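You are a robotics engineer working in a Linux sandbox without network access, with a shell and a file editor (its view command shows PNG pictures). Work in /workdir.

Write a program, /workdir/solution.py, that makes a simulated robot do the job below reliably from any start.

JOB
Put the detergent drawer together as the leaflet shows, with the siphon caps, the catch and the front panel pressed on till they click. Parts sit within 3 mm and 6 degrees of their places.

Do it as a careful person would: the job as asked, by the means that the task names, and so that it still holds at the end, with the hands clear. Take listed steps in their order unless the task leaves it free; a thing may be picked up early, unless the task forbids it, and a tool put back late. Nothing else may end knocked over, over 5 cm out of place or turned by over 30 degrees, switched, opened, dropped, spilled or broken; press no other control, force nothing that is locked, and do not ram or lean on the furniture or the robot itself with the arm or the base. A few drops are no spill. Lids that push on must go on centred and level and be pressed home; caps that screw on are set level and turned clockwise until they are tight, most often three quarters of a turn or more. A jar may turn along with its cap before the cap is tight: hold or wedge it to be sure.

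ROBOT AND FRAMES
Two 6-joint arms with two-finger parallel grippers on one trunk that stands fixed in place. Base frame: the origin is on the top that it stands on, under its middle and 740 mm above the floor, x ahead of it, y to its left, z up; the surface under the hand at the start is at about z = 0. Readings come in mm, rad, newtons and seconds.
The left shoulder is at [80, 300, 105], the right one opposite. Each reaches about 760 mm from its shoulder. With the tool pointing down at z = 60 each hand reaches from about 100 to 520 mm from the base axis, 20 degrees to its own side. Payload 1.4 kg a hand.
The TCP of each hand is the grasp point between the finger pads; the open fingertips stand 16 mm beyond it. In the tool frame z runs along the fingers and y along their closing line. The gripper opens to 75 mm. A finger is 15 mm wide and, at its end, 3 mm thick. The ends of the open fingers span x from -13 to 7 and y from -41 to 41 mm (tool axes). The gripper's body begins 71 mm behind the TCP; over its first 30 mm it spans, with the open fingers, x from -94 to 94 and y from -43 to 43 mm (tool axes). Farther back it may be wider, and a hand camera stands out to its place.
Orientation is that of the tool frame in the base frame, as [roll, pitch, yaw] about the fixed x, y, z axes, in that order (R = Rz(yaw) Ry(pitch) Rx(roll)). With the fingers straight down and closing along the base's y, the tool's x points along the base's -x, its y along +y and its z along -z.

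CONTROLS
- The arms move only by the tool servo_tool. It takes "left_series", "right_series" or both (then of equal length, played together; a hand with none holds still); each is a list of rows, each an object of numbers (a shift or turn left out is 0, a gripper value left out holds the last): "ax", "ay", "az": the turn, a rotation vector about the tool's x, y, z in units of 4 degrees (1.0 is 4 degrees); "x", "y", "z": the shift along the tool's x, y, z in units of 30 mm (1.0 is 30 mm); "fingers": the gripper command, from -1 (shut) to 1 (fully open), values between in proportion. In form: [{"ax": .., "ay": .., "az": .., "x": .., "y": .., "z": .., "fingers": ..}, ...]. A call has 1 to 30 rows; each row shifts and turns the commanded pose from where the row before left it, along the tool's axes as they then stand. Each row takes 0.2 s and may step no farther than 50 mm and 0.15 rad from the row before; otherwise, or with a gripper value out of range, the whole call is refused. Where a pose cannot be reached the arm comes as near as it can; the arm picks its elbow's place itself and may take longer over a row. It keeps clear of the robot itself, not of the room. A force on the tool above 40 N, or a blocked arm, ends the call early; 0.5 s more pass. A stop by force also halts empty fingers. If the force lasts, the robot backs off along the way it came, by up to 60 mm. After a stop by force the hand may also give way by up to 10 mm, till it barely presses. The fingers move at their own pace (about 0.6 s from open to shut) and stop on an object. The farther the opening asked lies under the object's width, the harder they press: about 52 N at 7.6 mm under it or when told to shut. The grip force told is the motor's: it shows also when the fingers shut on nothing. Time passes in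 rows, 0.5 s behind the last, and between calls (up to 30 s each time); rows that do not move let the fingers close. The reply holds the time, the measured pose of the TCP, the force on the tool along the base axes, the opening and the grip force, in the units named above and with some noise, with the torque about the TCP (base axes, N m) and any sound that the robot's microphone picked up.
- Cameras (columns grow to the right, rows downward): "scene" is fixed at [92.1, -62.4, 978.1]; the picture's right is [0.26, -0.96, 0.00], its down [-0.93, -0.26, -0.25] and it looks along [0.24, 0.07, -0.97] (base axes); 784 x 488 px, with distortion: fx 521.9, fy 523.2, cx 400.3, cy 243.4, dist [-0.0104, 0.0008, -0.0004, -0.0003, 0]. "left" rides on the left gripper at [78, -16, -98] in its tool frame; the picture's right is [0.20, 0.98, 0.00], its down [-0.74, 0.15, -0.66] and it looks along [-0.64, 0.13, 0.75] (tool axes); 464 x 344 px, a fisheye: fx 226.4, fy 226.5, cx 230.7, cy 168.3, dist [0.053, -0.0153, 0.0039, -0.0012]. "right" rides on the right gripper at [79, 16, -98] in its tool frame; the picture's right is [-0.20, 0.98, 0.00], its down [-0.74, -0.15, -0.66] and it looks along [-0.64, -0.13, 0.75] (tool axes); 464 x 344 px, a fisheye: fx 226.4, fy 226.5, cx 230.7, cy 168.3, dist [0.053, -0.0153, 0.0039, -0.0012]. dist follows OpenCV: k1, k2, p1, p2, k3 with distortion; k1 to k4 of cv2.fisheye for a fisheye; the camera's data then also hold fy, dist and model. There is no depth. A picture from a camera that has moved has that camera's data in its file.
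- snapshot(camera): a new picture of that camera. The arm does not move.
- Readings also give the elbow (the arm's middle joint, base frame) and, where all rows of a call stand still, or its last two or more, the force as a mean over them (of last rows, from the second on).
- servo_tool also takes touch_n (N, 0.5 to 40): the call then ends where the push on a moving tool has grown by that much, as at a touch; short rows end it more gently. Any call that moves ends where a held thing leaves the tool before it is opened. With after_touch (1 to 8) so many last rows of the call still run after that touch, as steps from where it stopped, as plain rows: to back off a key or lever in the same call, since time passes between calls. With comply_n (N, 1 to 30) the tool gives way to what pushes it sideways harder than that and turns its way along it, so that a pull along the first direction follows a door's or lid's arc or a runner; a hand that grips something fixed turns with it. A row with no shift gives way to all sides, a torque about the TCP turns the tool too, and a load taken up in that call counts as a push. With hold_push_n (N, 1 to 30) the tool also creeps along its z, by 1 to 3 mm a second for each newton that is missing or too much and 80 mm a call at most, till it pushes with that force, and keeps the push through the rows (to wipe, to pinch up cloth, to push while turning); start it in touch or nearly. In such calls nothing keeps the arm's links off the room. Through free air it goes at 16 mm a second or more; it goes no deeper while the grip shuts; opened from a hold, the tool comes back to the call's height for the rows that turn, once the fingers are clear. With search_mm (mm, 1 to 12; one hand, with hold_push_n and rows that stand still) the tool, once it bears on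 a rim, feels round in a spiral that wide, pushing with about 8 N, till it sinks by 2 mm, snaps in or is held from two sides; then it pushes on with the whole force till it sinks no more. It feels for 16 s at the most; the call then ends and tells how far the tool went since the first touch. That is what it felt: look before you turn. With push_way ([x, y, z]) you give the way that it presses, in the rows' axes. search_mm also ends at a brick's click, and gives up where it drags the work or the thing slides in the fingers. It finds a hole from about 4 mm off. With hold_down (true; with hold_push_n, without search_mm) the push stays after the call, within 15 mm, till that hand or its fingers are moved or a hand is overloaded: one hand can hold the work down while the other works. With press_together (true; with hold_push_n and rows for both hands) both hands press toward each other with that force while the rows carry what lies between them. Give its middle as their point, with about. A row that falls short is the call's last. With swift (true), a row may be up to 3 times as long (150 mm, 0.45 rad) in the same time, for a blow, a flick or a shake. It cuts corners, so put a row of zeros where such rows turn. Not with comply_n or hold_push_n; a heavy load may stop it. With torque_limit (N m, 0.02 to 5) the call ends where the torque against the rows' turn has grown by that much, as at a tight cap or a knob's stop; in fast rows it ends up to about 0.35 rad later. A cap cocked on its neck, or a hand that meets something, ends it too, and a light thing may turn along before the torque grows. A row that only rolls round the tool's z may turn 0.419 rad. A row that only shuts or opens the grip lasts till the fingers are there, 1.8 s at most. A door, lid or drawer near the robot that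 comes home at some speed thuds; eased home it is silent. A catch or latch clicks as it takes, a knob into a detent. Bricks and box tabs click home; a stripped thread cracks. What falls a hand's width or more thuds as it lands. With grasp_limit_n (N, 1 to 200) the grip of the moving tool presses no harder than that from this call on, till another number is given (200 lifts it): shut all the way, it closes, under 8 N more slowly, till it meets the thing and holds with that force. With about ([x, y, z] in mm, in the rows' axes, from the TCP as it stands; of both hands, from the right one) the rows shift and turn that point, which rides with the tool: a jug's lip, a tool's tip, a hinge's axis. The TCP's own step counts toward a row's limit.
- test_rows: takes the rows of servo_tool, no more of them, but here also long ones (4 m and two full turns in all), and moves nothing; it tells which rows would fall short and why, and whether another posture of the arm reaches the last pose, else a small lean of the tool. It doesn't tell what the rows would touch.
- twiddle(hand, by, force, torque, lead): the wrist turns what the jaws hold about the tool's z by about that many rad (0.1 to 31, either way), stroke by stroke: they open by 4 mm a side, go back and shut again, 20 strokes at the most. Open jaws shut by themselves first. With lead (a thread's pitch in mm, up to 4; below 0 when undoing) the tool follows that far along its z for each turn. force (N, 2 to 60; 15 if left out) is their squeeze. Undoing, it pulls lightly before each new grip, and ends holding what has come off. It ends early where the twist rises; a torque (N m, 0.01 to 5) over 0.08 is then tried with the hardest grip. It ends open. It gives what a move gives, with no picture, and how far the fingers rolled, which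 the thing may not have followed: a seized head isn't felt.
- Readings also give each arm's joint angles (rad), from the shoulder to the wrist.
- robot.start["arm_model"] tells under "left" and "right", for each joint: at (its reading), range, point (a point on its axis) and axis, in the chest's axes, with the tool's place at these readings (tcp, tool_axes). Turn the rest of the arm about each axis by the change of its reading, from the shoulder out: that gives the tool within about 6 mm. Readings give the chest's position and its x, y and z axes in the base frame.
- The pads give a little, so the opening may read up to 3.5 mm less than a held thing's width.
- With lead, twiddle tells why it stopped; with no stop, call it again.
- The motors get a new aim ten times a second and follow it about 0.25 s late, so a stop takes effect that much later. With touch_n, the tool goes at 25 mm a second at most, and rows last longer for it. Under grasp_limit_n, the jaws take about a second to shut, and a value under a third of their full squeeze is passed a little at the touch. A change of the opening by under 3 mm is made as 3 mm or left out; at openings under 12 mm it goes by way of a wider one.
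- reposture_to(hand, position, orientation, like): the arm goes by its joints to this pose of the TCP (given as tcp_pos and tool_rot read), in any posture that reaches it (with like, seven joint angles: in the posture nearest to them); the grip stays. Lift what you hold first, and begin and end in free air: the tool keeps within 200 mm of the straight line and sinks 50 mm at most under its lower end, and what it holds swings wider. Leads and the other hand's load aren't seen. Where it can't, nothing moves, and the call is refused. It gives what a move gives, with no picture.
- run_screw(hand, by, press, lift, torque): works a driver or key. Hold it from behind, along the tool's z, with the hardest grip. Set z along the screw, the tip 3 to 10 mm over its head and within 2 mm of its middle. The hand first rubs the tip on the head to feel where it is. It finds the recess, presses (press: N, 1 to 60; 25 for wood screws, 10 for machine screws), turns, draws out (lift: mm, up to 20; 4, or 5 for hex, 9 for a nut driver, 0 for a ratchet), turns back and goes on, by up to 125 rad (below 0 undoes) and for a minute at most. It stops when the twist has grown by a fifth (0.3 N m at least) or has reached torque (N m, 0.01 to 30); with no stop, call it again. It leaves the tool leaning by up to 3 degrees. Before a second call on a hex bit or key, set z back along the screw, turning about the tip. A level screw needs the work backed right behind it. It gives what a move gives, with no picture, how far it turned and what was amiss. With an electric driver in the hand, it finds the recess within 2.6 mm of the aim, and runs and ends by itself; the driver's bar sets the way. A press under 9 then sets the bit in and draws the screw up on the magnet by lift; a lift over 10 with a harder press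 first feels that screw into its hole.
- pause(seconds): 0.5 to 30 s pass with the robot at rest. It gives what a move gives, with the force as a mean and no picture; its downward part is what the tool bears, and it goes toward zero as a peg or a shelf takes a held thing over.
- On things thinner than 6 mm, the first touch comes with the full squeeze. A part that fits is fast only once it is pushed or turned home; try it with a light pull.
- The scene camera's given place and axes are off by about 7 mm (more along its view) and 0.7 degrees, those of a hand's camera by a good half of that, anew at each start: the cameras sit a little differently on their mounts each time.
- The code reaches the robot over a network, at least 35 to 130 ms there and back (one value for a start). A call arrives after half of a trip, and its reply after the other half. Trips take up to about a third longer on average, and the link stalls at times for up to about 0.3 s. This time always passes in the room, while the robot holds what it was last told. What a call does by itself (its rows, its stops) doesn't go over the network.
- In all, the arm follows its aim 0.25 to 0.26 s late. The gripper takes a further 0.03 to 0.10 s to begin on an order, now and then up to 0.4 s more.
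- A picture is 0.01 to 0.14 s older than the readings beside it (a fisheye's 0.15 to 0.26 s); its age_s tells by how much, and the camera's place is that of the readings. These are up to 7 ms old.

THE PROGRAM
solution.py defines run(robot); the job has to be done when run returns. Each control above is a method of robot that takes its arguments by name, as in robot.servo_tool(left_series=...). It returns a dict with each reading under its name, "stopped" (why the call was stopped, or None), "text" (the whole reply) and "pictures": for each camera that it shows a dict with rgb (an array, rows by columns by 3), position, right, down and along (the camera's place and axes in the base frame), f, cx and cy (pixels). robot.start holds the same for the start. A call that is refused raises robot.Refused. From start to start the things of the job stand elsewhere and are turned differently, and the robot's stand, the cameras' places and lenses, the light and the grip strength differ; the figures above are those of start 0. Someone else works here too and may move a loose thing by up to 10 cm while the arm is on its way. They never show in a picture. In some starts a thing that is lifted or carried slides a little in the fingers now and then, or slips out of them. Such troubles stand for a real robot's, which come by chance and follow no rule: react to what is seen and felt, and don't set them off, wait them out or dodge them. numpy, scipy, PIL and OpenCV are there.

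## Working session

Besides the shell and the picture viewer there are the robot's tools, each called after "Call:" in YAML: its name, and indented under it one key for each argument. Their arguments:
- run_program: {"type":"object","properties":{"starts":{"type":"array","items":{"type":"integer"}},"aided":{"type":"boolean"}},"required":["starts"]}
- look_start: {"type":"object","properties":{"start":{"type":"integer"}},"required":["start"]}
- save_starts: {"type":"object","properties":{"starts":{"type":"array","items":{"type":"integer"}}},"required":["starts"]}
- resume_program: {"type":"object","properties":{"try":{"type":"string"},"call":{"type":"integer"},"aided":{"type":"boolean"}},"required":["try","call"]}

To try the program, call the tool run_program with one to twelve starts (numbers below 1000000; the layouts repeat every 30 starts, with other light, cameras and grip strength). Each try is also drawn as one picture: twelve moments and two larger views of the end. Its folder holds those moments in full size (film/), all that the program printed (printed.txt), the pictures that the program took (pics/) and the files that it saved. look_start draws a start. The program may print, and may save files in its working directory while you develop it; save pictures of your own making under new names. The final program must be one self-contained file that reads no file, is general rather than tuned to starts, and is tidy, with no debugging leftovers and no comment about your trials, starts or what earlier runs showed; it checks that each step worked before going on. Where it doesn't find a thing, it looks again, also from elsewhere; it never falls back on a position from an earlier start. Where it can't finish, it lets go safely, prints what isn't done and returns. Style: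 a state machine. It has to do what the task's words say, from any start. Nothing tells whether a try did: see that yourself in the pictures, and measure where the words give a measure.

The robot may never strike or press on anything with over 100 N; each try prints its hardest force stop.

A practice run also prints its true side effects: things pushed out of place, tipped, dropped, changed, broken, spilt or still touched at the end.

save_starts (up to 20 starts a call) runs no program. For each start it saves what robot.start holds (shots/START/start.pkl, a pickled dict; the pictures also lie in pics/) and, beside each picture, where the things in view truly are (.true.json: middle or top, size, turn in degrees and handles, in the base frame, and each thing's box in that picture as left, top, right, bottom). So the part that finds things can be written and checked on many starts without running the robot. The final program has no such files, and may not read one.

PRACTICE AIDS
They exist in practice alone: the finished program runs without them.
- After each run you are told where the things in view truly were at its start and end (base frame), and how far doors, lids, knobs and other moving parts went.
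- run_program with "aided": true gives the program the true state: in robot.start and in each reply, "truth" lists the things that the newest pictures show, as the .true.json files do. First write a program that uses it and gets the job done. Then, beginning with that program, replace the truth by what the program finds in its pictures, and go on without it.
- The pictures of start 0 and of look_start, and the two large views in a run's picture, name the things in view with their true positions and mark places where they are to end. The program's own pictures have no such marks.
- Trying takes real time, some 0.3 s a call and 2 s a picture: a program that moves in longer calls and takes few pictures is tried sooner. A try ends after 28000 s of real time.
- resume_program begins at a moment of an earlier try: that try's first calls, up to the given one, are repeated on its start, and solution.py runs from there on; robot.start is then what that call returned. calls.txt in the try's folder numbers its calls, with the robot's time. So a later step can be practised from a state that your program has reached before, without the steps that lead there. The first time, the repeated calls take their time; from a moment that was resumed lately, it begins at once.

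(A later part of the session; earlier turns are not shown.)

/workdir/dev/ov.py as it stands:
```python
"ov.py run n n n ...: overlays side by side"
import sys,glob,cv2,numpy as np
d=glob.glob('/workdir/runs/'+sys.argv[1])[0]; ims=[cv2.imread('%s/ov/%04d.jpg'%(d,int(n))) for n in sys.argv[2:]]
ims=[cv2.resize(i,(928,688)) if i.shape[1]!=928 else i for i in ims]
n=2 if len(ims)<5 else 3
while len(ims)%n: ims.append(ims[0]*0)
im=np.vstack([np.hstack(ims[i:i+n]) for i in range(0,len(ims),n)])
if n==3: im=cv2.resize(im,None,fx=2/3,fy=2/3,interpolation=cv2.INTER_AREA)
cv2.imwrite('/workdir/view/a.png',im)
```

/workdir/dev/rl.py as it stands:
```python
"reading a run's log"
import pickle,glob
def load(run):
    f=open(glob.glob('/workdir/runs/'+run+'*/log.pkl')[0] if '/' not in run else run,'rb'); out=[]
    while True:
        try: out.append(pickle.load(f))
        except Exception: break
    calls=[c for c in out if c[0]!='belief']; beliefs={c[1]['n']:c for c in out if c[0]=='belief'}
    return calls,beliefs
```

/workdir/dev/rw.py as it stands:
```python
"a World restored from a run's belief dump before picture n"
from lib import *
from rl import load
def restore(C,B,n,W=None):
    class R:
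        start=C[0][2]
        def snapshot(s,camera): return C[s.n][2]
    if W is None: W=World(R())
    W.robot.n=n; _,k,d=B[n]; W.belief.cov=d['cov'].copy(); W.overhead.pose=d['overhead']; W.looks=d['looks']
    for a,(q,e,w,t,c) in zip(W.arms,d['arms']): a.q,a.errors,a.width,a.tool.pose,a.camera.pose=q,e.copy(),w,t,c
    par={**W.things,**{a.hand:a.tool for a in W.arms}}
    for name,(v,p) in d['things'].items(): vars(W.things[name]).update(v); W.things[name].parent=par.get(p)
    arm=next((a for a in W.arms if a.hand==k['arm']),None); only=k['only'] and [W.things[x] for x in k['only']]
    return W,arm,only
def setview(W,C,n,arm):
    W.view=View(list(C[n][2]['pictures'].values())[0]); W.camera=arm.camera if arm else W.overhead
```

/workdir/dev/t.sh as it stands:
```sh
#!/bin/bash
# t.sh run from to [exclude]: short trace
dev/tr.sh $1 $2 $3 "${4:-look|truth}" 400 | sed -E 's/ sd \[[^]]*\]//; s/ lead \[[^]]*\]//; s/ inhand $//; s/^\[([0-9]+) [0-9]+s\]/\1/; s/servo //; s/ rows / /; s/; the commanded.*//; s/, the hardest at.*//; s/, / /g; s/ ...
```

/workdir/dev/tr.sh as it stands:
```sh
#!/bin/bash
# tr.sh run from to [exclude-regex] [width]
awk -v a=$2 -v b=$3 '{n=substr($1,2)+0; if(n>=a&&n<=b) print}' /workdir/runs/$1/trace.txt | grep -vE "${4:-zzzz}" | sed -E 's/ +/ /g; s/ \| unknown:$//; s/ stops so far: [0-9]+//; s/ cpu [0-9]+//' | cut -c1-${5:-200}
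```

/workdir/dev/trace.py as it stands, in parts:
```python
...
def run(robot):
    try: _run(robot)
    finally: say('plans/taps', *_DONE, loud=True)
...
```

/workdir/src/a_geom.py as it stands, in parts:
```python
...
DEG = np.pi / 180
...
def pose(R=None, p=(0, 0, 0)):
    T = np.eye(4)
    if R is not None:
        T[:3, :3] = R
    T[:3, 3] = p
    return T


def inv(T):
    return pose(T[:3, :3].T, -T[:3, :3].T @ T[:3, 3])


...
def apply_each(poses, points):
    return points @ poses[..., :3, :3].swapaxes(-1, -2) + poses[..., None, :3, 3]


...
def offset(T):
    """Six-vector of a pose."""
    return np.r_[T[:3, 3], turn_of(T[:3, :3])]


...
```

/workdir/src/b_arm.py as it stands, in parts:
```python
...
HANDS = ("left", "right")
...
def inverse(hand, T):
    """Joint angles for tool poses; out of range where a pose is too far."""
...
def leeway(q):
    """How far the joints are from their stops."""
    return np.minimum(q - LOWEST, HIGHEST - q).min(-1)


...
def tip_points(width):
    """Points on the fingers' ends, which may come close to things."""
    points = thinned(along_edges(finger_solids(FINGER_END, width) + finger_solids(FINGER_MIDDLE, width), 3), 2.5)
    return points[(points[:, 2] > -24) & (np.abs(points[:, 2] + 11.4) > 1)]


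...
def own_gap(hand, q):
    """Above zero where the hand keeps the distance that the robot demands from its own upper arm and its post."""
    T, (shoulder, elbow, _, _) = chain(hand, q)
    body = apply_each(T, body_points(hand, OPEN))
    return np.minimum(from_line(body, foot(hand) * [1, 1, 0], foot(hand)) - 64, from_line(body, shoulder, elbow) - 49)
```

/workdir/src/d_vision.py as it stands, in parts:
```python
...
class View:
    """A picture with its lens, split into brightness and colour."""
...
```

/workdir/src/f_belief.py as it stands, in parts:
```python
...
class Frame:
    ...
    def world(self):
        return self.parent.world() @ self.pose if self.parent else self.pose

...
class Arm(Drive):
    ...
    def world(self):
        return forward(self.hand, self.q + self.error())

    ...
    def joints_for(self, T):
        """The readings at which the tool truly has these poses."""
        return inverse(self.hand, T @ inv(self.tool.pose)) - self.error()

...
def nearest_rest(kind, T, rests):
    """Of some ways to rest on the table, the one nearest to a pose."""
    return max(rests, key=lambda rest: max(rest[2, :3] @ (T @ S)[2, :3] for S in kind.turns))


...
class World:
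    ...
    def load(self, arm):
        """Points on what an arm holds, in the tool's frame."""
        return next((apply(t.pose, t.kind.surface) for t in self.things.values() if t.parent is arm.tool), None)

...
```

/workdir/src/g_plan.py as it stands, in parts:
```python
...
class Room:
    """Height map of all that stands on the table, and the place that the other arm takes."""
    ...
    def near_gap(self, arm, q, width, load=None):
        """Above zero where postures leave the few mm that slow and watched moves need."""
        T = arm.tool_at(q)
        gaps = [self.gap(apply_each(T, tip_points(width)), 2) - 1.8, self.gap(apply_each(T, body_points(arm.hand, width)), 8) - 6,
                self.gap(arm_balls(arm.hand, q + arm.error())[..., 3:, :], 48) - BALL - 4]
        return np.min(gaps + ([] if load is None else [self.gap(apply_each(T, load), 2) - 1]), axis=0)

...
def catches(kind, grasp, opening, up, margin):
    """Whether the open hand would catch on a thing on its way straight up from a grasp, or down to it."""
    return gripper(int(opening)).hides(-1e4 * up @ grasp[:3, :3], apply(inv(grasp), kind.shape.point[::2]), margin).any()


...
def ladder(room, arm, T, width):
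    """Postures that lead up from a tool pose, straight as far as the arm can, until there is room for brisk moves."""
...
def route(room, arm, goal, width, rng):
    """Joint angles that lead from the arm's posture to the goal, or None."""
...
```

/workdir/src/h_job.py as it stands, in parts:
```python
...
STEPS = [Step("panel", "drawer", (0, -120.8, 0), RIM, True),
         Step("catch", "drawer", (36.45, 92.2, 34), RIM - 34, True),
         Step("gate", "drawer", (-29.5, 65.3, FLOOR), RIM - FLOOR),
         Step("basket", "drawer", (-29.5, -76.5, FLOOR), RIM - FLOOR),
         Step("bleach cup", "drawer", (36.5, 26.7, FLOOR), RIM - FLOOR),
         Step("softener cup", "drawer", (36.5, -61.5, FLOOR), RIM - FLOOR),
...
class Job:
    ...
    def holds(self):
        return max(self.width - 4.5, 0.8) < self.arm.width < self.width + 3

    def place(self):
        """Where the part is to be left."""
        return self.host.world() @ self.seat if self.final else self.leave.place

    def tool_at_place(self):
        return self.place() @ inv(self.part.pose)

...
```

```bash
cd /workdir; dev/t.sh 017_start126 508 536 'look' 210 | grep -v "^[0-9]* r 8 \[" | cut -c1-170; dev/t.sh 017_start121 208 222 'look' 210 | cut -c1-170
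```

```text
508 vs truth softener(-7 8 -0 t0/0 y-117/-118)
508 off 1.06 [0.16 0.99 17.78] [0.17 -0.13 0.25]
509 r 5 [540.6 -12.9 64.0] F [9.7 8.9 1.2] w 70.0 0.1 
509 glide short by [0.2 -1.1 0.3]
509 sink to 0.3 got -0.0
510 vs truth softener(-7 8 -0 t0/0 y-117/-118)
510 off 0.74 [-0.17 0.62 -0.23] [-0.08 0.09 0.37]
511 r 2 [540.5 -13.1 63.8] F [8.2 6.7 0.3] w 49.0 54.8 
512 r 10 [537.7 -15.8 169.2] F [6.3 5.3 2.0] w 49.0 54.8 
512 carry softener cup
513 vs truth softener(-6 8 1 t7/6 y-117/-118)
514 r 11 [259.0 127.2 150.5] F [1.0 9.5 1.9] w 49.0 54.3 
515 vs truth drawer(-11 6 0 t0/0 y-90/-91) softener(-10 3 1 t1/2 y-89/-90) bleach(-11 6 1 t1/0 y-90/89) basket(-11 4 1 t0/0 y90/89) gate(-11 6 -1 t1/0 y-90/-91) second(-9
515 watch softener cup
516 r 5 [266.1 126.0 127.5] F [1.5 9.5 2.1] w 49.0 54.8 
516 nohelper
516 enter softener cup
518 vs truth drawer(-12 6 0 t0/0 y-90/-91) softener(-10 3 1 t1/1 y-90/-92)
518 off 1.54 [0.95 0.65 48.12] [0.53 0.39 -0.51] inhand [0.29 0.1 -0.13 0.31 0.77 0.61]
520 vs truth drawer(-12 6 0 t0/0 y-90/-91) softener(-11 3 1 t0/1 y-90/-91)
520 off 0.94 [-0.58 -0.71 45.18] [-0.19 0.03 0.03] inhand [0.28 0.1 -0.11 0.32 0.79 0.61]
522 vs truth drawer(-12 6 0 t0/0 y-90/-91) softener(-10 3 2 t1/1 y-90/-91)
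522 off 0.76 [-0.32 0.67 47.21] [0.33 0.22 -0.03] inhand [0.3 0.14 -0.08 0.52 0.69 0.69]
523 r 7 [262.4 126.7 102.0] F [1.1 0.9 1.9] w 49.0 54.2 
523 glide short by [0.6 0.3 0.3] vs seat [0.35 -0.48 33.75 0.31 -0.04 0.05]
523 sink to 34.0 got 33.7
523 lower softener cup
524 r 14 [262.8 126.7 74.0] F [-0.4 2.6 7.4] w 49.0 54.3 
524 glide short by [-0.2 0.3 -9.1] vs seat [0.59 0.92 6.13 1.44 0.02 0.1 ]
524 sink to -3.0 got 6.1
524 start_over softener cup
525 r 10 [262.1 126.0 156.5] F [0.1 -10.2 -3.9] w 49.0 54.6 
525 carry softener cup
526 vs truth drawer(-12 3 0 t0/0 y-90/-91) softener(-10 5 1 t1/1 y-90/-91)
527 r 4 [262.4 123.8 154.9] F [-1.8 -11.2 -4.4] w 49.0 54.0 
528 vs truth drawer(-12 5 0 t0/0 y-90/-91) softener(-10 4 1 t0/1 y-89/-91) bleach(-11 6 1 t1/0 y-90/89) basket(-12 3 1 t1/0 y90/89) gate(-11 6 -1 t1/0 y-90/-91) second(-9
528 watch softener cup
529 r 5 [265.6 125.3 130.0] F [-0.4 7.0 1.5] w 49.0 54.6 
529 nohelper
529 enter softener cup
531 vs truth drawer(-12 5 0 t0/0 y-90/-91) softener(-11 3 1 t1/1 y-90/-91)
531 off 1.98 [1.67 -1.01 47.94] [0.17 0.38 -0.04] inhand [0.27 0.21 0.04 0.87 0.66 0.78]
533 vs truth drawer(-12 5 0 t0/0 y-90/-91) softener(-11 4 1 t1/2 y-90/-91)
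533 off 1.44 [-1.32 -0.05 44.04] [-0.2 0.39 -0.24] inhand [0.29 0.21 0.04 0.91 0.57 0.81]
534 r 9 [263.0 127.6 112.5] F [0.2 -1.9 1.7] w 49.0 54.5 
535 vs truth drawer(-12 5 0 t0/0 y-90/-91) softener(-10 4 2 t1/2 y-90/-91)
535 off 1.07 [-0.59 -0.86 43.99] [-0.64 0.2 -0.03] inhand [0.3 0.21 0.03 0.86 0.53 0.8 ]
208 r 6 [447.2 33.5 142.5] F [3.5 1.5 1.4] w 11.1 40.6 
209 l 15 [284.7 96.9 187.5] F [3.1 0.1 3.1] w 0.0 41.0 
210 vs truth drawer(-13 6 0 t0/0 y-93/-94) gate(-11 7 -1 t1/0 y87/86)
210 enter gate
211 r 8 [446.6 34.5 123.4] F [11.4 5.4 3.6] w 11.1 41.1 
212 vs truth drawer(-13 5 0 t0/0 y-93/-94) gate(-13 7 -1 t1/1 y87/86)
213 vs truth drawer(-13 6 0 t0/0 y-93/-94) gate(-14 9 -13 t2/1 y86/86)
213 off 3.41 [-1.89 2.48 33.4 ] [1.09 1.51 -0.72] inhand [7.74 0.29 14.04 -0.25 -4.44 0.87]
214 r 8 [446.5 33.5 135.6] F [5.8 3.0 2.0] w 11.1 40.4 
215 vs truth drawer(-13 5 0 t0/0 y-93/-94) gate(-13 9 -2 t1/2 y88/87)
216 vs truth drawer(-13 6 0 t0/0 y-93/-94) gate(-14 9 -12 t1/2 y88/87)
216 off 0.76 [-0.34 -0.5 46.61] [-0.32 0.52 0.4 ] inhand [7.54 0.05 13.29 -0.9 -4.02 0.92]
217 r 7 [446.2 33.9 123.4] F [10.5 6.5 2.7] w 11.1 41.1 
217 glide short by [0. -0.4 -0.7] vs seat [0.2 0.47 34.74 0.32 0.08 0.21]
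217 sink to 34.0 got 34.7
217 lower gate
218 r 14 [443.7 32.7 117.8] F [5.9 3.9 10.8] w 10.9 40.5 
218 glide short by [2.1 0.8 -32.2] vs seat [1.54 0.05 29.28 -1.66 -1.72 -0.35]
218 sink to -3.0 got 29.2
218 start_over gate
219 r 8 [442.4 31.6 184.9] F [-0.6 -2.9 -2.4] w 10.9 40.7 
219 carry gate
220 vs truth drawer(-12 6 0 t0/0 y-93/-94) gate(-11 10 -3 t4/4 y87/86)
221 l 15 [282.8 451.0 385.3] F [-0.3 -2.0 -5.8] w 0.0 41.0 
222 r 4 [447.1 31.6 169.9] F [-2.0 -0.5 -1.1] w 10.9 40.6 
```

```bash
cd /workdir; for a in "120 246 253" "121 13 19" "121 278 283" "123 250 255" "124 565 570" "126 421 428" "126 698 707"; do set -- $a; echo "== $1"; dev/t.sh 017_start$1 $2 $3 'glide|\] +servo|off ' 260 | grep -E "look|truth|plan .* w " | cut -c1-230; done
```

```text
== 120
246 look right drawer:0.84/49%/x2 gate:0.62/58%/x3
246 vs truth drawer(7 -1 -0 t0/0 y-73/-73) gate(7 -1 -1 t0/0 y107/-73)
246 plan basket left w 50 pad [0. 0. 55.] +0 +0 [314. 373. 28.] final
249 look left drawer:0.80/48%/x4 basket:0.89/92%/x0
249 vs truth drawer(7 -1 -0 t0/0 y-73/-73) basket(-2 -10 -0 t0/0 y65/64)
249 plan basket left w 50 pad [0. 0. 55.] +0 +0 [343. 413. 28.] final
251 look left drawer:0.81/33%/x1 basket:0.87/92%/x0
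251 vs truth drawer(7 -1 -0 t0/0 y-73/-73) basket(2 1 -0 t0/0 y63/63)
251 plan basket left w 50 pad [0. 0. 55.] +0 +0 [370. 456. 28.] final
253 look left drawer:0.77/21%/x2 basket:0.92/100%/x0
253 vs truth drawer(7 -1 -0 t0/0 y-73/-73) basket(2 1 -0 t0/0 y63/63)
== 121
14 look right panel:MISS(0.31) | unknown: panel
14 vs truth panel(221 -910 21 t0/90 y-179/94)
16 look right | unknown: panel
16 vs truth
18 look scene drawer:0.94/67%/x0 softener:0.94/100%/x1 stand:0.87/78%/x0 basket:0.83/97%/x0 gate:0.72/76%/x1 first:0.71/89%/x1 second:0.66/99%/x1 leaflet:0.82/94%/x20 catch:0.85/100%/x2 panel:0.64/73%/x2
18 vs truth drawer(-12 5 -0 t0/0 y-92/-93) panel(-14 4 -1 t90/90 y94/94) softener(-12 1 -0 t0/0 y-40/139) basket(-12 7 -0 t0/0 y11/9) catch(-11 4 -0 t0/0 y-60/-61) gate(-7 4 -0 t3/3 y-90/-90) first(-9 4 -0 t86/86 y-59/23) second(-
18 plan panel left w 11 pad [72. 10. 28.] +15 +15 [290. 237. 14.] [235. 175. 20.]
== 121
280 look left leaflet:MISS(0.10) basket:MISS(0.13) | unknown: basket
280 vs truth basket(-13 10 -0 t0/0 y11/9)
282 look left drawer:0.93/24%/x8 bleach:0.93/100%/x31 gate:0.63/37%/x13 basket:0.87/99%/x5
282 vs truth drawer(-12 4 0 t0/0 y-93/-94) bleach(-15 6 -0 t0/0 y-56/-57) basket(-12 8 -0 t0/0 y10/9) gate(-11 5 0 t2/0 y87/86)
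282 plan basket left w 46 pad [0. 0. 57.] -30 -30 [537. 42. 28.] final
== 123
250 look right drawer:0.88/57%/x2 gate:0.54/62%/x11 | unknown: panel basket
250 vs truth drawer(13 4 0 t0/0 y-71/-72) gate(11 5 -3 t2/0 y-72/108)
251 look left drawer:0.78/70%/x5 gate:0.55/55%/x13 | unknown: panel basket
251 vs truth drawer(13 5 0 t0/0 y-71/-72) gate(11 7 -1 t2/0 y-71/108)
254 look scene bleach:0.93/100%/x1 softener:0.81/100%/x3 stand:0.90/100%/x0 leaflet:0.80/66%/x14 panel:0.79/100%/x0 basket:0.61/51%/x0 first cap:MISS(0.42)
254 vs truth panel(3 7 -1 t90/90 y75/74) softener(16 3 -0 t0/0 y-62/117) bleach(7 5 -0 t0/0 y-72/-72) basket(8 7 -0 t0/0 y-55/-55) first(13 -2 -0 t86/86 y-1/-93)
254 plan basket left w 46 pad [0. 0. 57.] -15 -15 [539. 214. 28.] final
== 124
567 look right drawer:0.77/32%/x13 stand:0.71/84%/x1 bleach:0.95/38%/x1 first:0.84/70%/x19 catch:0.91/27%/x4 second cap:MISS(0.43)
567 vs truth drawer(-1 11 -0 t0/0 y-100/-102) bleach(0 11 0 t0/0 y80/78) catch(1 13 -1 t2/0 y80/78) first(1 11 2 t2/0 y20/-107) second(5 14 -1 t0/0 y-2/-79)
569 look right drawer:0.64/24%/x9 stand:0.81/100%/x2 second:0.81/100%/x5 bleach:0.80/50%/x2 softener:0.78/48%/x1 first:0.83/70%/x8 basket:0.78/20%/x1
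569 vs truth drawer(-2 11 -0 t0/0 y-100/-102) softener(-2 8 0 t0/0 y-100/-102) bleach(-0 11 0 t0/0 y80/78) basket(-4 8 1 t0/0 y80/-102) first(0 11 1 t2/0 y20/-107) second(5 14 -1 t0/0 y-2/-79)
569 plan second cap right w 16 pad [0. -3. 62.] +30 +30 [468. -127. 33.] final
== 126
421 look right drawer:0.82/70%/x94 gate:0.70/62%/x19
421 vs truth drawer(-16 6 0 t0/0 y-89/-91) gate(-17 8 -1 t1/0 y-89/-91)
421 plan basket left w 50 pad [0. 0. 57.] -15 -15 [530. 428. 28.] final
424 look left basket:0.57/100%/x3
424 vs truth basket(2 27 -0 t0/0 y11/98)
424 plan basket left w 46 pad [-13. 0. 57.] -15 -15 [548. 443. 28.] final
426 look left leaflet:0.97/22%/x33 basket:0.92/100%/x5
426 vs truth basket(-11 15 0 t0/0 y99/98)
426 plan basket left w 50 pad [0. 0. 57.] -15 -15 [535. 431. 28.] final
428 look left leaflet:0.80/26%/x33 basket:0.95/100%/x1
428 vs truth basket(-15 9 -0 t0/0 y98/98)
== 126
700 look left softener:0.91/77%/x17 basket:0.93/65%/x1 stand:0.84/100%/x5 second cap:MISS(0.45)
700 vs truth softener(-11 3 1 t1/0 y89/87) basket(-13 3 1 t1/0 y89/88) second(-9 3 -0 t0/0 y-74/-69)
702 look left panel:0.65/43%/x28 softener:0.95/72%/x15 basket:0.86/21%/x5 second:0.59/100%/x4 stand:0.81/100%/x6
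702 vs truth panel(-11 2 -1 t1/0 y-92/-93) softener(-11 3 1 t1/0 y88/87) basket(-13 3 1 t1/0 y89/88) second(-9 3 -0 t0/0 y-74/-69)
702 plan second cap left w 16 pad [0. 0. 62.] +15 +15 [263. 37. 34.] final
704 look left panel:0.61/31%/x41 softener:0.92/76%/x44 basket:0.82/80%/x31 stand:0.82/100%/x16 second cap:MISS(0.42)
704 vs truth panel(-14 3 -5 t2/0 y-90/-93) softener(-9 5 2 t1/0 y88/87) basket(-10 5 2 t1/0 y88/88) second(-9 3 -0 t0/0 y-74/-69)
706 look left softener:0.91/35%/x55 second:0.63/100%/x9 bleach:0.85/40%/x16 first:0.89/75%/x125 stand:0.57/88%/x16 catch:0.77/65%/x119 leaflet:MISS(0.15)
706 vs truth softener(-13 3 -3 t1/0 y90/87) bleach(-13 7 -4 t2/0 y-90/87) catch(-11 11 -6 t2/0 y-89/-93) first(-14 6 -3 t0/0 y30/-45) second(-10 3 -1 t0/0 y-74/-69)
706 plan second cap left w 16 pad [0. 0. 62.] +15 +14 [262. 37. 33.] final
```

```bash
cd /workdir; grep -l "" runs/*/trace.txt | wc -l; grep -H -E "stopped|left the|thud|slid|heard" runs/01[2-7]*/trace.txt | grep -v -E "snap|click" | sed -E 's/runs.//; s/.trace.txt//; s/ +servo//; s/F \[[^]]*\]//; s/; the commanded.*//' | cut -c1-210; dev/t.sh 017_start121 324 338 'glide' 250
```

```text
16
012_start0:[25 51s] l 4 rows [167.4, 271.5, 100.6]  w 74.8 0.0 stopped in row 4 (left hand): the arm was blocked (arm near the robot's body)
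012_start0:[35 64s] l 4 rows [166.4, 271.7, 107.6]  w 74.8 0.1 stopped in row 4 (left hand): the arm was blocked (arm near the robot's body)
012_start0:[50 91s] l 4 rows [165.2, 270.0, 109.6]  w 74.4 0.1 stopped in row 4 (left hand): the arm was blocked (arm near the robot's body)
012_start0:[454 665s] r 4 rows [315.5, 12.3, 73.0]  w 14.8 36.9 stopped in row 1 (right hand): the arm was blocked
012_start23:[283 371s] r 4 rows [442.3, 15.0, 69.5]  w 19.0 54.2 stopped in row 4 (right hand): the arm was blocked
017_start121:[328 516s] l 11 rows [436.9, 149.6, 168.1]  w 42.0 0.0 stopped in row 11 (left hand): the held thing left the tool
017_start122:[197 308s] l 9 rows [437.4, 85.0, 85.5]  w 29.1 54.0 stopped in row 7 (left hand): the force on the tool passed its limit at 40 N (the readings are from after the stop)
017_start123:[75 136s] l 2 rows [303.3, 349.5, 67.9]  w 18.9 37.2 stopped in row 1 (left hand): the force on the tool passed its limit at 40 N (the readings are from after the stop)
017_start123:[136 318s] l 22 rows [538.2, 9.0, 99.6]  w 75.0 0.2  heard: thud stops so far: 1, the hardest at 40 N
017_start123:[502 845s] r 3 rows [266.5, -30.6, 76.0]  w 14.8 37.4 stopped in row 3 (right hand): the arm was blocked (hand on something outside)
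017_start123:[531 886s] r 3 rows [265.2, -33.3, 76.3]  w 14.8 37.6 stopped in row 3 (right hand): the arm was blocked (hand on something outside)
017_start123:[551 917s] r 3 rows [264.8, -35.6, 76.8]  w 14.8 37.4 stopped in row 3 (right hand): the arm was blocked (hand on something outside)
017_start127:[81 158s] l 11 rows [330.6, 357.1, 72.7]  w 19.0 40.2 stopped in row 4 (left hand): the force on the tool passed its limit at 40 N (the readings are from after the stop)
017_start127:[536 857s] r 8 rows [424.5, 84.1, 75.6]  w 28.9 56.8 stopped in row 3 (right hand): the force on the tool passed its limit at 40 N (the readings are from after the stop)
017_start127:[538 860s] r 6 rows [427.2, 86.4, 87.9]  w 28.9 56.4 stopped in row 6 (right hand): the force on the tool passed its limit at 40 N (the readings are from after the stop)
017_start128:[22 64s] l 11 rows [148.9, -44.5, 134.9]  w 2.6 0.1 stopped in row 11 (left hand): the held thing left the tool
017_start131:[162 264s] r 3 rows [458.3, -33.4, 58.8]  w 29.3 53.3 stopped in row 3 (right hand): the arm was blocked (hand on something outside)
017_start131:[183 296s] r 3 rows [457.7, -36.8, 59.6]  w 29.3 52.5 stopped in row 3 (right hand): the arm was blocked (hand on something outside)
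017_start131:[326 485s] r 4 rows [426.1, 8.9, 131.1]  w 35.0 52.5 stopped in row 4 (right hand): the force on the tool passed its limit at 40 N (the readings are from after the stop)
324 look left bleach:0.89/99%/x1
324 vs truth bleach(-15 6 -0 t0/0 y124/-57)
324 off 0.75 [-0.66 0.3 17.55] [-0.13 0.17 0.1 ]
325 l 5 [436.7 149.1 68.1] F [-0.1 0.4 2.4] w 70.0 0.0 
325 sink to 0.3 got 0.5
326 look left bleach:0.86/100%/x1
326 vs truth bleach(-15 6 -0 t0/0 y124/-57)
326 off 1.73 [-1.32 -1.03 0.53] [-0.07 0.17 0.14]
327 l 2 [437.0 149.1 68.0] F [-0.3 0.4 4.6] w 49.0 52.7 
328 l 11 [436.9 149.6 168.1] F [0.5 -0.6 0.2] w 42.0 0.0 stopped in row 11 (left hand): the held thing left the tool
328 recover bleach cup
328 lose bleach cup
329 l 3 [436.1 149.8 168.2] F [-6.8 4.2 -6.4] w 42.0 0.0 
329 search bleach cup
330 repos l 0 [436.2 149.8 168.6] F [-5.3 2.1 -3.5] w 42.0 0.0 
331 l 14 [269.5 440.9 388.8] F [2.8 -1.5 4.6] w 0.0 39.6 
332 look scene drawer:0.86/54%/x2 panel:0.89/55%/x11 softener:0.94/100%/x1 basket:0.82/33%/x1 gate:0.71/30%/x1 stand:0.89/100%/x0 first:0.70/89%/x1 second:0.67/95%/x1 leaflet:0.84/93%/x13 catch:0.79/60%/x3 | unknown: bleach cup
332 vs truth drawer(-12 5 0 t0/0 y-93/-94) panel(-24 -3 -16 t7/0 y-93/-94) softener(-12 0 0 t0/0 y-40/139) basket(-13 4 1 t0/0 y-93/-94) catch(-8 6 -3 t2/0 y88/-94) gate(-11 6 -0 t2/0 y87/86) first(-7 4 -0 t86/86 y-59/23) second(-10 8 -0 t86/86 y34/1
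333 l 23 [393.0 147.0 195.6] F [0.0 0.5 2.2] w 0.0 39.5 
334 look left drawer:0.73/39%/x19 panel:0.59/66%/x47 gate:0.68/32%/x2 basket:0.82/42%/x7 second:0.51/97%/x6 leaflet:0.91/49%/x23 bleach:0.77/89%/x4
334 vs truth drawer(-12 5 0 t0/0 y-93/-94) panel(-32 -8 -21 t7/0 y-94/-94) bleach(-15 9 -0 t0/0 y120/-61) basket(-14 4 1 t0/0 y-93/-94) gate(-11 7 -0 t2/0 y87/86) second(-10 8 -0 t86/86 y34/125)
334 plan bleach cup
334 plan bleach cup left w 50 pad [0. 0. 57.] -15 -15 [425. 127. 28.] final
334 reach bleach cup
335 l 21 [438.2 107.5 113.2] F [-8.7 2.6 -3.4] w 75.0 0.2 
336 look left drawer:0.76/22%/x5 gate:0.80/63%/x11 catch:0.89/31%/x14 leaflet:0.94/34%/x27 bleach:0.93/100%/x0
336 vs truth drawer(-12 5 0 t0/0 y-93/-94) bleach(-15 6 -0 t180/0 y121/-60) catch(-10 6 -1 t2/0 y87/-94) gate(-11 6 -1 t1/0 y87/86)
336 plan bleach cup
336 inspect bleach cup
337 l 6 [445.9 132.1 150.4] F [-2.4 0.1 -2.6] w 0.0 40.9 
338 look left bleach:0.83/89%/x12 gate:0.76/44%/x13 second:0.66/91%/x11 catch:0.90/25%/x5 leaflet:0.92/33%/x19
338 vs truth bleach(-15 7 -0 t180/0 y121/-60) catch(-10 6 -1 t2/0 y87/-94) gate(-11 7 -1 t1/0 y87/86) second(-9 8 -0 t86/86 y34/125)
338 plan bleach cup
338 inspect bleach cup
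```

```bash
cd /workdir/dev; python3 - <<'E'
from rw import *
for run,a,b in(('017_start120',13,19),('017_start121',327,332),('017_start123',73,79),('017_start131',161,167)):
    C,B=load(run)
    for n in range(a,b):
        nm,k,r=C[n]
        if nm!='snapshot': print(run[-3:],n,nm[:5],k.get('hand') or list(k)[0][:5],r['left_tcp_pos'],r['left_tool_rot'],r['right_tcp_pos'],r['right_tool_rot'],(r['stopped'] or '')[:20], r['time_s'])
    if run[-1]=='0': print(C[17][2]['text']); print(C[15][2]['text'][:400])
# creep between a reply and the next picture
C,B=load('017_start124'); st=C[0][2]
def T(r,h): return pose(Rotation.from_euler('xyz',r[h+'_tool_rot']).as_matrix(),r[h+'_tcp_pos'])
M={h:inv(T(st,h))@View(st['pictures'][h]).told for h in HANDS}; last={}; D={}
for n,(nm,k,r) in enumerate(C[1:],1):
    if nm=='servo_tool': h=list(k)[0][:-7]; last[h]=(T(r,h),len(k[h+'_series']),n)
    elif nm=='snapshot' and k['camera']!='scene':
        h=k['camera']; p=r['pictures'][h]; told=pose(np.array([p['right'],p['down'],p['along']]).T,p['position']); d=offset(inv(last[h][0])@told@inv(M[h]))
        D.setdefault(('brisk' if last[h][1]>10 else 'short','first' if n-last[h][2]==1 else 'later'),[]).append([np.linalg.norm(d[:3]),np.linalg.norm(d[3:])/DEG])
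for k,v in D.items(): print(k,len(v),np.median(v,0),np.percentile(v,90,axis=0),np.max(v,0))
E
```

```text
120 13 servo left_ [169.1, 275.5, 109.1] [-3.021, -0.602, -2.082] [271.4, -441.7, 390.9] [3.138, 1.01, 2.537]  45.9
120 15 servo left_ [166.4, 272.0, 99.5] [-3.049, -0.653, -2.053] [271.3, -441.8, 391.0] [3.138, 1.01, 2.537]  47.5
120 16 servo left_ [166.0, 271.7, 100.6] [-3.049, -0.649, -2.051] [271.3, -441.8, 391.1] [3.138, 1.01, 2.537]  48.7
120 17 repos left [165.8, 271.7, 100.7] [-3.049, -0.651, -2.053] [271.3, -441.8, 391.2] [3.138, 1.01, 2.537]  49.7
120 18 servo left_ [208.6, 273.6, 111.6] [-3.065, 0.035, -2.862] [271.3, -441.8, 391.6] [3.14, 1.014, 2.538]  56.2
time_s: 49.7
left_tcp_pos: [165.8, 271.7, 100.7]
left_tool_rot: [-3.049, -0.651, -2.053]
left_contact_force: [-0.5, -0.8, -0.5]
left_moment: [-0.02, -0.05, 0.02]
left_gripper_width: 30.7
left_finger_force: 0.1
left_joint angles: [-0.567, -0.115, 0.0, 2.327, 1.473, 1.18, 0.443]
left_elbow: [51.0, 293.9, 367.2]
right_tcp_pos: [271.3, -441.8, 391.2]
right_tool_rot: [3.138, 1.01, 2.537]
right_contact_force: [1.4, 0.9, -0.5]
right_moment: [0.14, 0.05, -0.02]
right_gripper_width: 0.0
right_finger_force: 32.5
right_joint angles: [-0.585, -0.363, 0.0, 1.23, 1.264, 1.583, 0.01]
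right_elbow: [-1.9, -258.9, 352.1]
chest position: [-0.0, -0.1, 104.9]
chest axes: [[1.0, 0.0, 0.0], [0.0, 1.0, 0.0], [0.0, 0.0, 1.0]]
time_s: 47.5
left_tcp_pos: [166.4, 272.0, 99.5]
left_tool_rot: [-3.049, -0.653, -2.053]
left_contact_force: [0.7, 0.9, 2.2]
left_moment: [0.01, 0.06, -0.06]
left_gripper_width: 30.7
left_finger_force: 0.0
left_joint angles: [-0.567, -0.11, 0.0, 2.327, 1.468, 1.18, 0.443]
left_elbow: [52.9, 295.0, 366.9]
left hand out of reach, approached as far as the arm can: row 3 (row 3: the arm would meet the 
121 327 servo left_ [437.0, 149.1, 68.0] [-3.079, 0.3, -2.575] [279.5, -449.7, 385.1] [3.138, 0.99, 2.532]  512.7
121 328 servo left_ [436.9, 149.6, 168.1] [-3.067, 0.309, -2.569] [279.5, -449.7, 385.4] [3.138, 0.991, 2.532] stopped in row 11 (l 516.1
121 329 servo left_ [436.1, 149.8, 168.2] [-3.068, 0.307, -2.571] [279.5, -449.6, 385.4] [3.138, 0.991, 2.532]  517.3
121 330 repos left [436.2, 149.8, 168.6] [-3.068, 0.307, -2.571] [279.5, -449.6, 385.4] [3.138, 0.991, 2.532]  518.1
121 331 servo left_ [269.5, 440.9, 388.8] [-3.133, 1.0, -2.524] [279.5, -449.6, 385.4] [3.138, 0.991, 2.532]  521.5
123 73 servo left_ [301.0, 348.8, 66.3] [3.096, 0.501, -2.142] [267.9, -445.7, 396.0] [-3.137, 1.024, 2.532]  134.5
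123 75 servo left_ [303.3, 349.5, 67.9] [3.105, 0.511, -2.142] [268.0, -445.5, 395.9] [-3.14, 1.025, 2.529] stopped in row 1 (le 135.6
123 76 servo left_ [301.0, 349.3, 104.2] [3.105, 0.511, -2.14] [268.0, -445.5, 395.9] [-3.14, 1.025, 2.529]  137.4
123 77 repos left [300.3, 349.0, 104.1] [3.102, 0.51, -2.143] [268.0, -445.5, 395.9] [-3.14, 1.025, 2.529]  138.4
123 78 servo left_ [279.3, 366.0, 130.1] [3.054, 0.239, -2.511] [268.0, -445.5, 395.9] [-3.14, 1.025, 2.529]  140.4
131 161 servo right [336.4, 21.8, 145.8] [-2.531, 0.858, 3.114] [453.6, -35.8, 51.9] [-3.056, -0.203, 1.696]  263.2
131 162 servo right [336.5, 22.0, 145.7] [-2.533, 0.859, 3.112] [458.3, -33.4, 58.8] [-3.082, -0.221, 1.698] stopped in row 3 (ri 264.5
131 163 servo right [336.4, 22.0, 145.8] [-2.533, 0.859, 3.112] [455.2, -34.4, 111.2] [-3.101, -0.23, 1.704]  266.7
131 165 servo left_ [272.0, 448.1, 400.6] [3.121, 1.031, -2.548] [455.0, -34.1, 111.9] [-3.103, -0.23, 1.705]  271.0
131 166 repos right [271.4, 447.1, 399.5] [3.119, 1.025, -2.553] [455.2, -34.0, 111.9] [-3.102, -0.229, 1.704]  271.9
('brisk', 'later') 59 [1.37 0.58] [3.9  1.04] [4.93 1.26]
('brisk', 'first') 50 [0.86 0.25] [1.43 0.42] [2.1  0.49]
('short', 'first') 150 [0.86 0.22] [1.27 0.33] [1.93 0.58]
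```

```bash
cd /workdir/dev; python3 - <<'E'
from rw import *
C,B=load('017_start124'); st=C[0][2]
def T(r,h): return pose(Rotation.from_euler('xyz',r[h+'_tool_rot']).as_matrix(),r[h+'_tcp_pos'])
M={h:inv(T(st,h))@View(st['pictures'][h]).told for h in HANDS}; q0={}
for n,(nm,k,r) in list(enumerate(C))[336:366]:
    if nm=='servo_tool':
        for h in HANDS:
            q=inverse(h,T(r,h))
            if h in q0 and h+'_series' not in k and h=='left': print(n,'   idle',h,((q-q0[h])*1000).round(1))
            if h+'_series' in k: q0[h]=q; print(n,h,len(k[h+'_series']),'rows',r['time_s'])
    elif nm=='snapshot' and k['camera']!='scene':
        h=k['camera']; p=r['pictures'][h]; told=pose(np.array([p['right'],p['down'],p['along']]).T,p['position'])
        if h in q0: print(n,'   pic',h,((inverse(h,told@inv(M[h]))-q0[h])*1000).round(1),p['age_s'])
E
```

```text
336 right 12 rows 546.2
337    pic right [-1.3  1.2 -1.7  2.7 -3.  -2.5] 0.247
338 right 2 rows 547.7
339 right 10 rows 550.3
340    pic right [-0.6  2.6 -2.1  4.6 -2.9  0.9] 0.235
341 right 11 rows 553.6
342    pic right [ 0.3 -0.6 -0.4 -0.1 -1.7  4.3] 0.245
343 right 4 rows 555.4
344 left 13 rows 558.8
345    pic left [ 0.6 -0.2 -0.4 -3.8 -1.9  3.9] 0.234
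346    idle left [ 0.1  1.2  1.1 -4.5 -6.9  2.6]
346 right 8 rows 561.2
347    pic right [ 0.5  0.9 -1.8  0.8 -0.9  1.4] 0.247
348    pic left [ 2.1 -0.8  1.4 -7.1 -3.7  6.3] 0.225
349    idle left [ 0.5  0.5  2.6 -5.5 -6.8  3. ]
349 right 8 rows 563.9
350    pic right [ 0.5 -1.3  1.4 -1.4 -1.4  1. ] 0.238
351    pic left [ 2.6 -0.9  2.2 -7.  -3.9  6.4] 0.205
352    idle left [ 0.9  1.1  2.9 -5.1 -7.4  3.7]
352 right 8 rows 566.5
353    pic right [-0.  -0.2 -0.2 -1.4 -2.4  0.4] 0.222
354    pic left [ 3.2 -0.7  3.1 -7.5 -4.   6.5] 0.213
355    idle left [ 1.3  1.4  2.7 -5.4 -7.3  4.1]
355 right 8 rows 569.2
356    pic right [-0.  -1.5  1.  -1.2 -1.2  1. ] 0.246
357    pic left [ 3.3 -0.   3.3 -7.3 -4.5  6.1] 0.227
358    idle left [ 2.9  2.2  1.8 -4.  -5.6  3.1]
358 right 7 rows 571.7
359    idle left [ 3.1  2.6  2.4 -4.2 -5.9  3.5]
359 right 12 rows 574.7
360    idle left [ 3.5  2.2  3.2 -4.8 -5.8  3.9]
360 right 3 rows 575.9
361    pic right [-0.2 -2.1  2.  -1.6 -1.9  1.5] 0.247
362    idle left [ 3.8  1.7  3.6 -5.1 -5.7  4.4]
362 right 2 rows 577.4
363    idle left [ 4.2  1.7  4.  -5.7 -5.6  4.8]
363 right 6 rows 579.3
364    pic right [ 0.1  2.7 -3.5  5.8 -1.6  0.1] 0.221
365    pic left [ 4.3  0.8  5.4 -7.6 -5.   6.2] 0.232
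```

```bash
cd /workdir/dev; python3 - <<'E'
from rw import *
def T(r,h): return pose(Rotation.from_euler('xyz',r[h+'_tool_rot']).as_matrix(),r[h+'_tcp_pos'])
for run in ('017_start124','017_start120','017_start129'):
  C,B=load(run); st=C[0][2]
  M={h:inv(T(st,h))@View(st['pictures'][h]).told for h in HANDS}; D={}
  for n,(nm,k,r) in enumerate(C[:-2]):
    if nm=='snapshot' and k['camera']!='scene':
        h=k['camera']; p=r['pictures'][h]; told=pose(np.array([p['right'],p['down'],p['along']]).T,p['position'])
        a=next(c for c in C[n::-1] if c[0]!='snapshot'); b=C[n+1]
        if a[0]=='start': continue
        if b[0]=='servo_tool' and h+'_series' not in b[1] and h+'_series' not in a[1]:
            D.setdefault((h,'idle'),[]).append((offset(inv(T(a[2],h))@told@inv(M[h]))+offset(inv(T(b[2],h))@told@inv(M[h])))/2*[1,1,1,1e3,1e3,1e3])
        elif C[n-1] is a and len(a[1].get(h+'_series',[]))==8: D.setdefault((h,'appr'),[]).append(offset(inv(T(a[2],h))@told@inv(M[h]))*[1,1,1,1e3,1e3,1e3])
  for k,v in sorted(D.items()): print(run[-3:],k,len(v),np.mean(v,0),np.std(v,0))
E
```

```text
124 ('left', 'appr') 39 [ 0.22 -0.62  0.05  0.33 -3.19  0.34] [0.43 0.45 0.3  1.65 1.12 0.9 ]
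124 ('left', 'idle') 15 [-0.04 -0.74 -0.26  0.15 -3.21 -0.03] [0.22 0.36 0.24 0.83 0.5  0.49]
124 ('right', 'appr') 28 [-0.31  0.07 -0.17  0.35 -2.28 -0.07] [0.3  0.27 0.22 1.23 1.4  1.71]
124 ('right', 'idle') 40 [-0.49  0.04 -0.21 -0.37 -1.85  1.18] [0.2  0.25 0.16 0.64 1.37 0.62]
120 ('left', 'appr') 31 [ 0.13  0.68  0.18 -0.66 -1.97 -0.33] [0.55 0.63 0.23 1.11 1.18 0.91]
120 ('left', 'idle') 16 [ 0.47  1.38  0.48 -1.18 -2.86 -1.51] [0.4  0.34 0.25 1.16 0.82 0.32]
120 ('right', 'appr') 53 [-0.42  0.13  0.23  0.03 -0.76 -0.23] [0.35 0.17 0.21 0.93 1.05 0.62]
120 ('right', 'idle') 10 [-0.49  0.08  0.47  0.27 -0.59 -0.28] [0.27 0.23 0.14 0.85 0.74 0.4 ]
129 ('left', 'appr') 27 [ 0.84 -0.31  0.13  1.75  0.92 -0.12] [0.51 0.38 0.26 1.1  0.86 0.69]
129 ('left', 'idle') 34 [ 0.79 -0.6  -0.28  1.77  0.73 -0.01] [0.51 0.24 0.33 0.7  0.81 0.63]
129 ('right', 'appr') 24 [-0.35  0.04 -0.01  1.37 -1.01 -1.2 ] [0.12 0.17 0.21 0.88 1.02 0.48]
129 ('right', 'idle') 13 [-0.56  0.34 -0.02  0.95 -1.56 -0.71] [0.28 0.22 0.15 0.86 0.91 0.67]
```

```bash
cd /workdir; python3 dev/ov.py 017_start121 280 336; dev/t.sh 017_start121 277 281 'glide' 200
```

```text
277 look left drawer:0.78/86%/x18 gate:0.63/58%/x19
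277 vs truth drawer(-13 4 0 t0/0 y-93/-94) gate(-12 6 -0 t1/0 y87/86)
277 checked gate taps 9 [0.93 -1.86 -0.26 -1.13 -0.27 -0.29] next_step
277 next_step gate
277 plan basket
277 plan basket left w 46 pad [0. 0. 57.] -30 -30 [536. 44. 28.] final
277 reach basket
278 r 21 [270.0 -446.2 390.4] F [1.2 0.7 4.6] w 0.0 40.8 
279 l 22 [545.2 28.0 129.7] F [-9.0 5.5 -3.5] w 75.0 0.1 
280 look left leaflet:MISS(0.10) basket:MISS(0.13) | unknown: basket
280 vs truth basket(-13 10 -0 t0/0 y11/9)
280 inspect basket
281 l 12 [550.5 103.9 120.1] F [12.4 -1.3 1.8] w 0.0 40.2 
```

View /workdir/view/a.png

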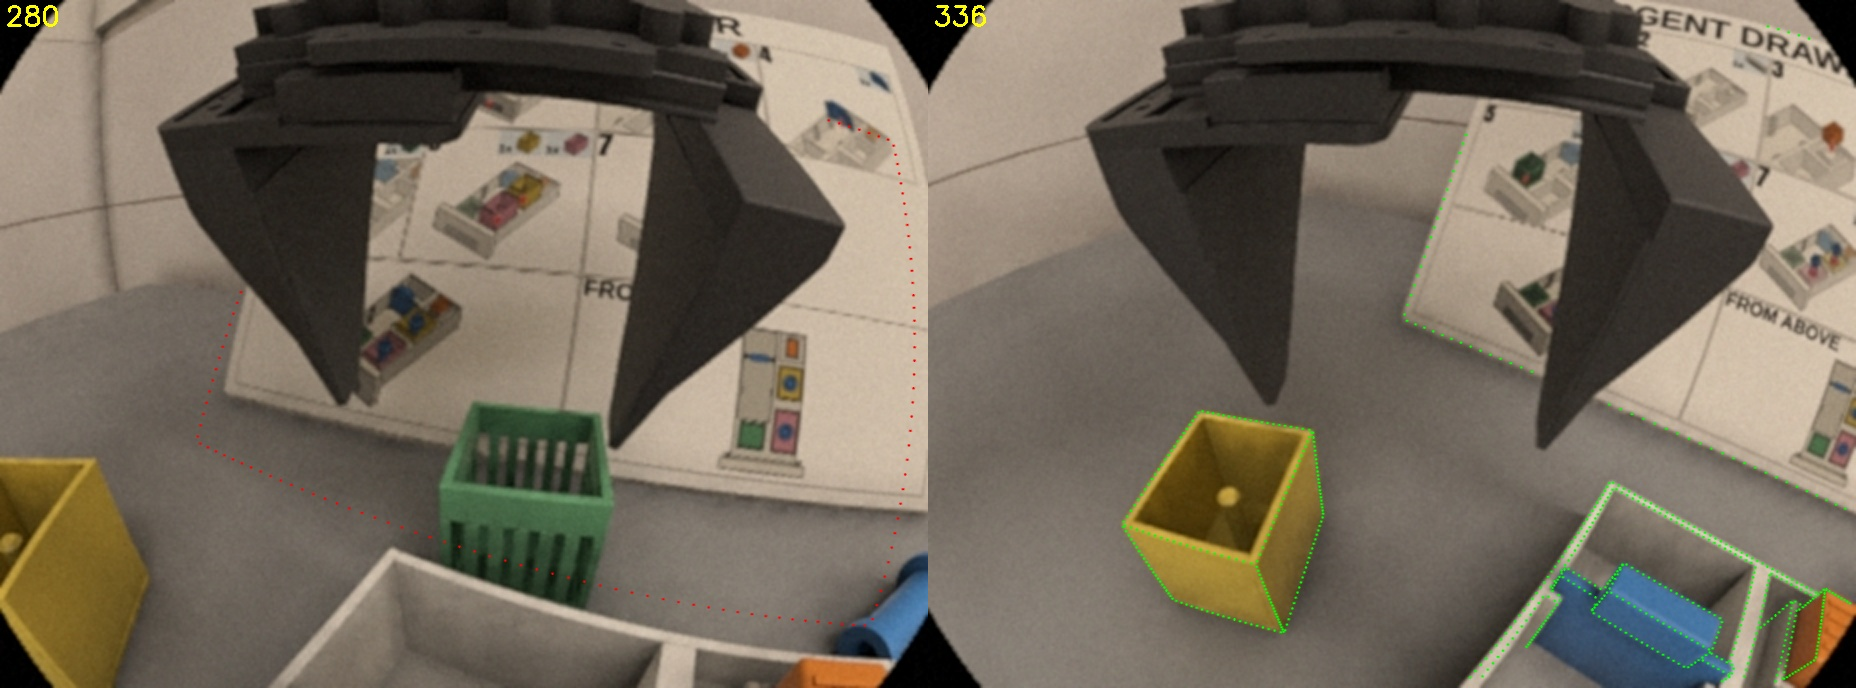

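```bash
cd /workdir/dev; python3 - <<'E'
from rw import *
def T(r,h): return pose(Rotation.from_euler('xyz',r[h+'_tool_rot']).as_matrix(),r[h+'_tcp_pos'])
C,B=load('017_start121'); st=C[0][2]
M={h:inv(T(st,h))@View(st['pictures'][h]).told for h in HANDS}
for n in (280,336,282):
    h='left'; p=C[n][2]['pictures'][h]; told=pose(np.array([p['right'],p['down'],p['along']]).T,p['position']); a=C[n-1][2]
    print(n,offset(inv(T(a,h))@told@inv(M[h]))*[1,1,1,57,57,57],p['age_s'],a['left_joint angles'],a['time_s']-C[n-2][2].get('time_s',0),len(C[n-1][1]['left_series']))
    print(np.array([[r.get(k,0) for k in('x','y','z','ax','ay','az')] for r in C[n-1][1]['left_series'][-5:]]))
for n in (274,277,280,282,284,336,338):
    if n in B:
        W,arm,only=restore(C,B,n); a=W.arms[0]; print(n,(a.q).round(2),(a.errors*1000).round(),np.sqrt(np.diag(W.belief.cov)[a.rows])*1000)
E
```

```text
280 [ 3.03  0.35  2.52 -0.37  0.6   0.01] 0.198 [0.565, 0.941, 0.0, 0.485, 1.196, 1.909, 0.641] 5.100000000000023 22
[[-0.08  0.24  0.32  0.18  0.58 -1.82]
 [-0.1   0.26  0.29  0.14  0.58 -1.84]
 [-0.13  0.27  0.27  0.09  0.59 -1.87]
 [-0.16  0.29  0.24  0.05  0.59 -1.9 ]
 [ 0.    0.    0.    0.    0.    0.  ]]
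336 [ 0.09  0.06 -0.48 -0.03 -0.05 -0.21] 0.191 [0.471, 0.476, 0.0, 1.265, 1.161, 1.78, 0.918] 533.4 21
[[-0.16 -0.15  0.17 -0.01  0.05 -2.03]
 [-0.16 -0.17  0.17 -0.01  0.04 -2.03]
 [-0.17 -0.18  0.17 -0.02  0.04 -2.03]
 [-0.17 -0.2   0.18 -0.02  0.04 -2.03]
 [ 0.    0.    0.    0.    0.    0.  ]]
282 [-0.37  2.13  1.55 -0.23  0.31 -0.37] 0.2 [0.131, 0.892, 0.0, 0.794, 1.168, 0.944, 1.178] 447.1 12
[[-0.15  0.16 -0.19  0.61  1.15 -1.55]
 [-0.17  0.12 -0.28  0.62  1.16 -1.57]
 [-0.17  0.07 -0.36  0.62  1.17 -1.57]
 [-0.17  0.02 -0.44  0.63  1.19 -1.57]
 [ 0.    0.    0.    0.    0.    0.  ]]
277 [ 1.34 -0.01  2.28 -0.03  2.74 -1.33] [-21.  -4.  21.  65.  12.  27.   7.  10.  -0.  -6.   4. -10.] [2.03 2.7  3.67 3.08 1.78 7.74 2.41 2.86 3.22 3.77 2.62 3.47]
280 [0.56 0.95 0.48 1.2  1.91 0.64] [-21.  -4.  21.  65.  12.  27.   1.   1.  -0.  -1.   0.  -1.] [2.03 2.7  3.66 3.08 1.78 7.74 4.98 4.98 4.98 4.99 4.98 4.98]
282 [0.13 0.9  0.79 1.17 0.94 1.18] [-21.  -4.  21.  65.  12.  27.   0.   0.  -0.  -0.   0.  -0.] [2.03 2.7  3.66 3.08 1.78 7.74 5.   5.   5.   5.   5.   5.  ]
284 [0.58 0.9  0.58 1.14 1.87 0.65] [-20.  -3.  19.  66.  12.  26.   2.  -0.   0.  -3.   4.  -2.] [1.96 2.59 3.6  3.03 1.72 7.72 4.57 4.63 4.81 4.67 4.65 4.63]
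336 [0.47 0.48 1.26 1.16 1.78 0.92] [-19.  -1.  16.  68.  12.  28.   0.  -1.  -1.   3.  -0.   2.] [1.76 2.17 3.18 2.67 1.53 7.6  4.93 4.93 4.94 4.93 4.93 4.94]
338 [0.27 0.47 1.17 1.24 1.38 0.72] [-19.  -0.  16.  68.  12.  27.   4.   2.  -3.   1.  -0.  -7.] [1.73 2.13 3.17 2.65 1.5  7.6  3.82 3.9  4.17 4.02 3.9  3.99]
```

```bash
cd /workdir/dev; cat > jl.py <<'E'
"loading a saved job"
from rw import *
class _R:
    Refused=RuntimeError
_KINDS = {n: v for n, v in list(globals().items()) if isinstance(v, Kind)}
class _Loader(pickle.Unpickler):
    def persistent_load(s, n): return s.robot if n == 'robot' else None if n == 'none' else next(x for x in STEPS if x.part == n[5:]) if n.startswith('step:') else globals()[n]
def job(run,name):
    l=_Loader(open('/workdir/runs/%s/jobs/%s.pkl'%(run,name),'rb')); l.robot=_R(); return l.load()
def six(v): return np.r_[v[:3], v[3:] / DEG].round(2)
E
python3 - <<'E'
from jl import *
for run,name in(('017_start130','466_put_away'),('017_start123','389_put_away'),('017_start122','243_put_away')):
    J=job(run,name); arm=J.arm; T=J.tool_at_place(); q=arm.joints_for(T); room=Room(J.world)
    print(run,'inhand',six(offset(J.part.pose@J.grasp)),'holds',J.holds(),'leeway',leeway(q),'near',room.near_gap(arm,q,round(arm.width)),'own',own_gap(arm.hand,q),'T',T[:3,3],T[:3,2],'part z',J.part.world()[2,:3],'place',J.place()[:3,3],J.place()[2,:3])
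    print('   route',route(room,arm,ladder(room,arm,T,round(arm.width))[-1],round(arm.width),J.rng) is not None)
    kind=J.part.kind; G=inv(J.part.pose)
    for rest in (np.eye(4),nearest_rest(kind,J.part.world(),kind.rests)):
        tools=rest@np.array(kind.turns)@G; print('   rest',apply_each(tools,tip_points(J.width+8))[...,2].min(-1).max().round(1),tools[:,2,2].min().round(2),[catches(kind,G,J.width+8,(rest@S)[2,:3],.2) for S in kind.turns].count(False))
E
```

```text
017_start130 inhand [-2.03  0.18 -5.32  0.01  8.3   0.9 ] holds True leeway 0.17453490535288285 near -3.4826716741062134 own 159.2415788181575 T [ 339.8  -189.11   15.37] [ 0.   -0.22 -0.98] part z [-0.    1.   -0.07] place [ 340.   -166.59   11.27] [0.   1.   0.07]
   route True
   rest 12.8 0.14 0
   rest -1.6 -0.98 1
017_start123 inhand [ 1.63 -0.84 -3.71 -0.83 -2.06 -0.79] holds True leeway 0.35999011677215553 near -8.216407771938627 own 223.22611188365 T [355.66  -6.47  77.23] [ 0.69  0.25 -0.68] part z [ 0.02 -0.05  1.  ] place [357.56  -4.85   7.89] [-0. -0.  1.]
   route True
   rest 54.2 -0.68 24
   rest 54.2 -0.68 24
017_start122 inhand [ 2.14  1.1  -1.8   0.69 -7.72 -0.37] holds True leeway 0.37313284459657314 near -11.174280334251343 own 233.98107569356517 T [427.58  78.82  65.01] [-0.08 -0.79 -0.6 ] part z [-0. -0.  1.] place [425.36  66.86  33.75] [-0.  0.  1.]
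   route True
   rest 16.1 -0.61 2
   rest 16.1 -0.61 2
```

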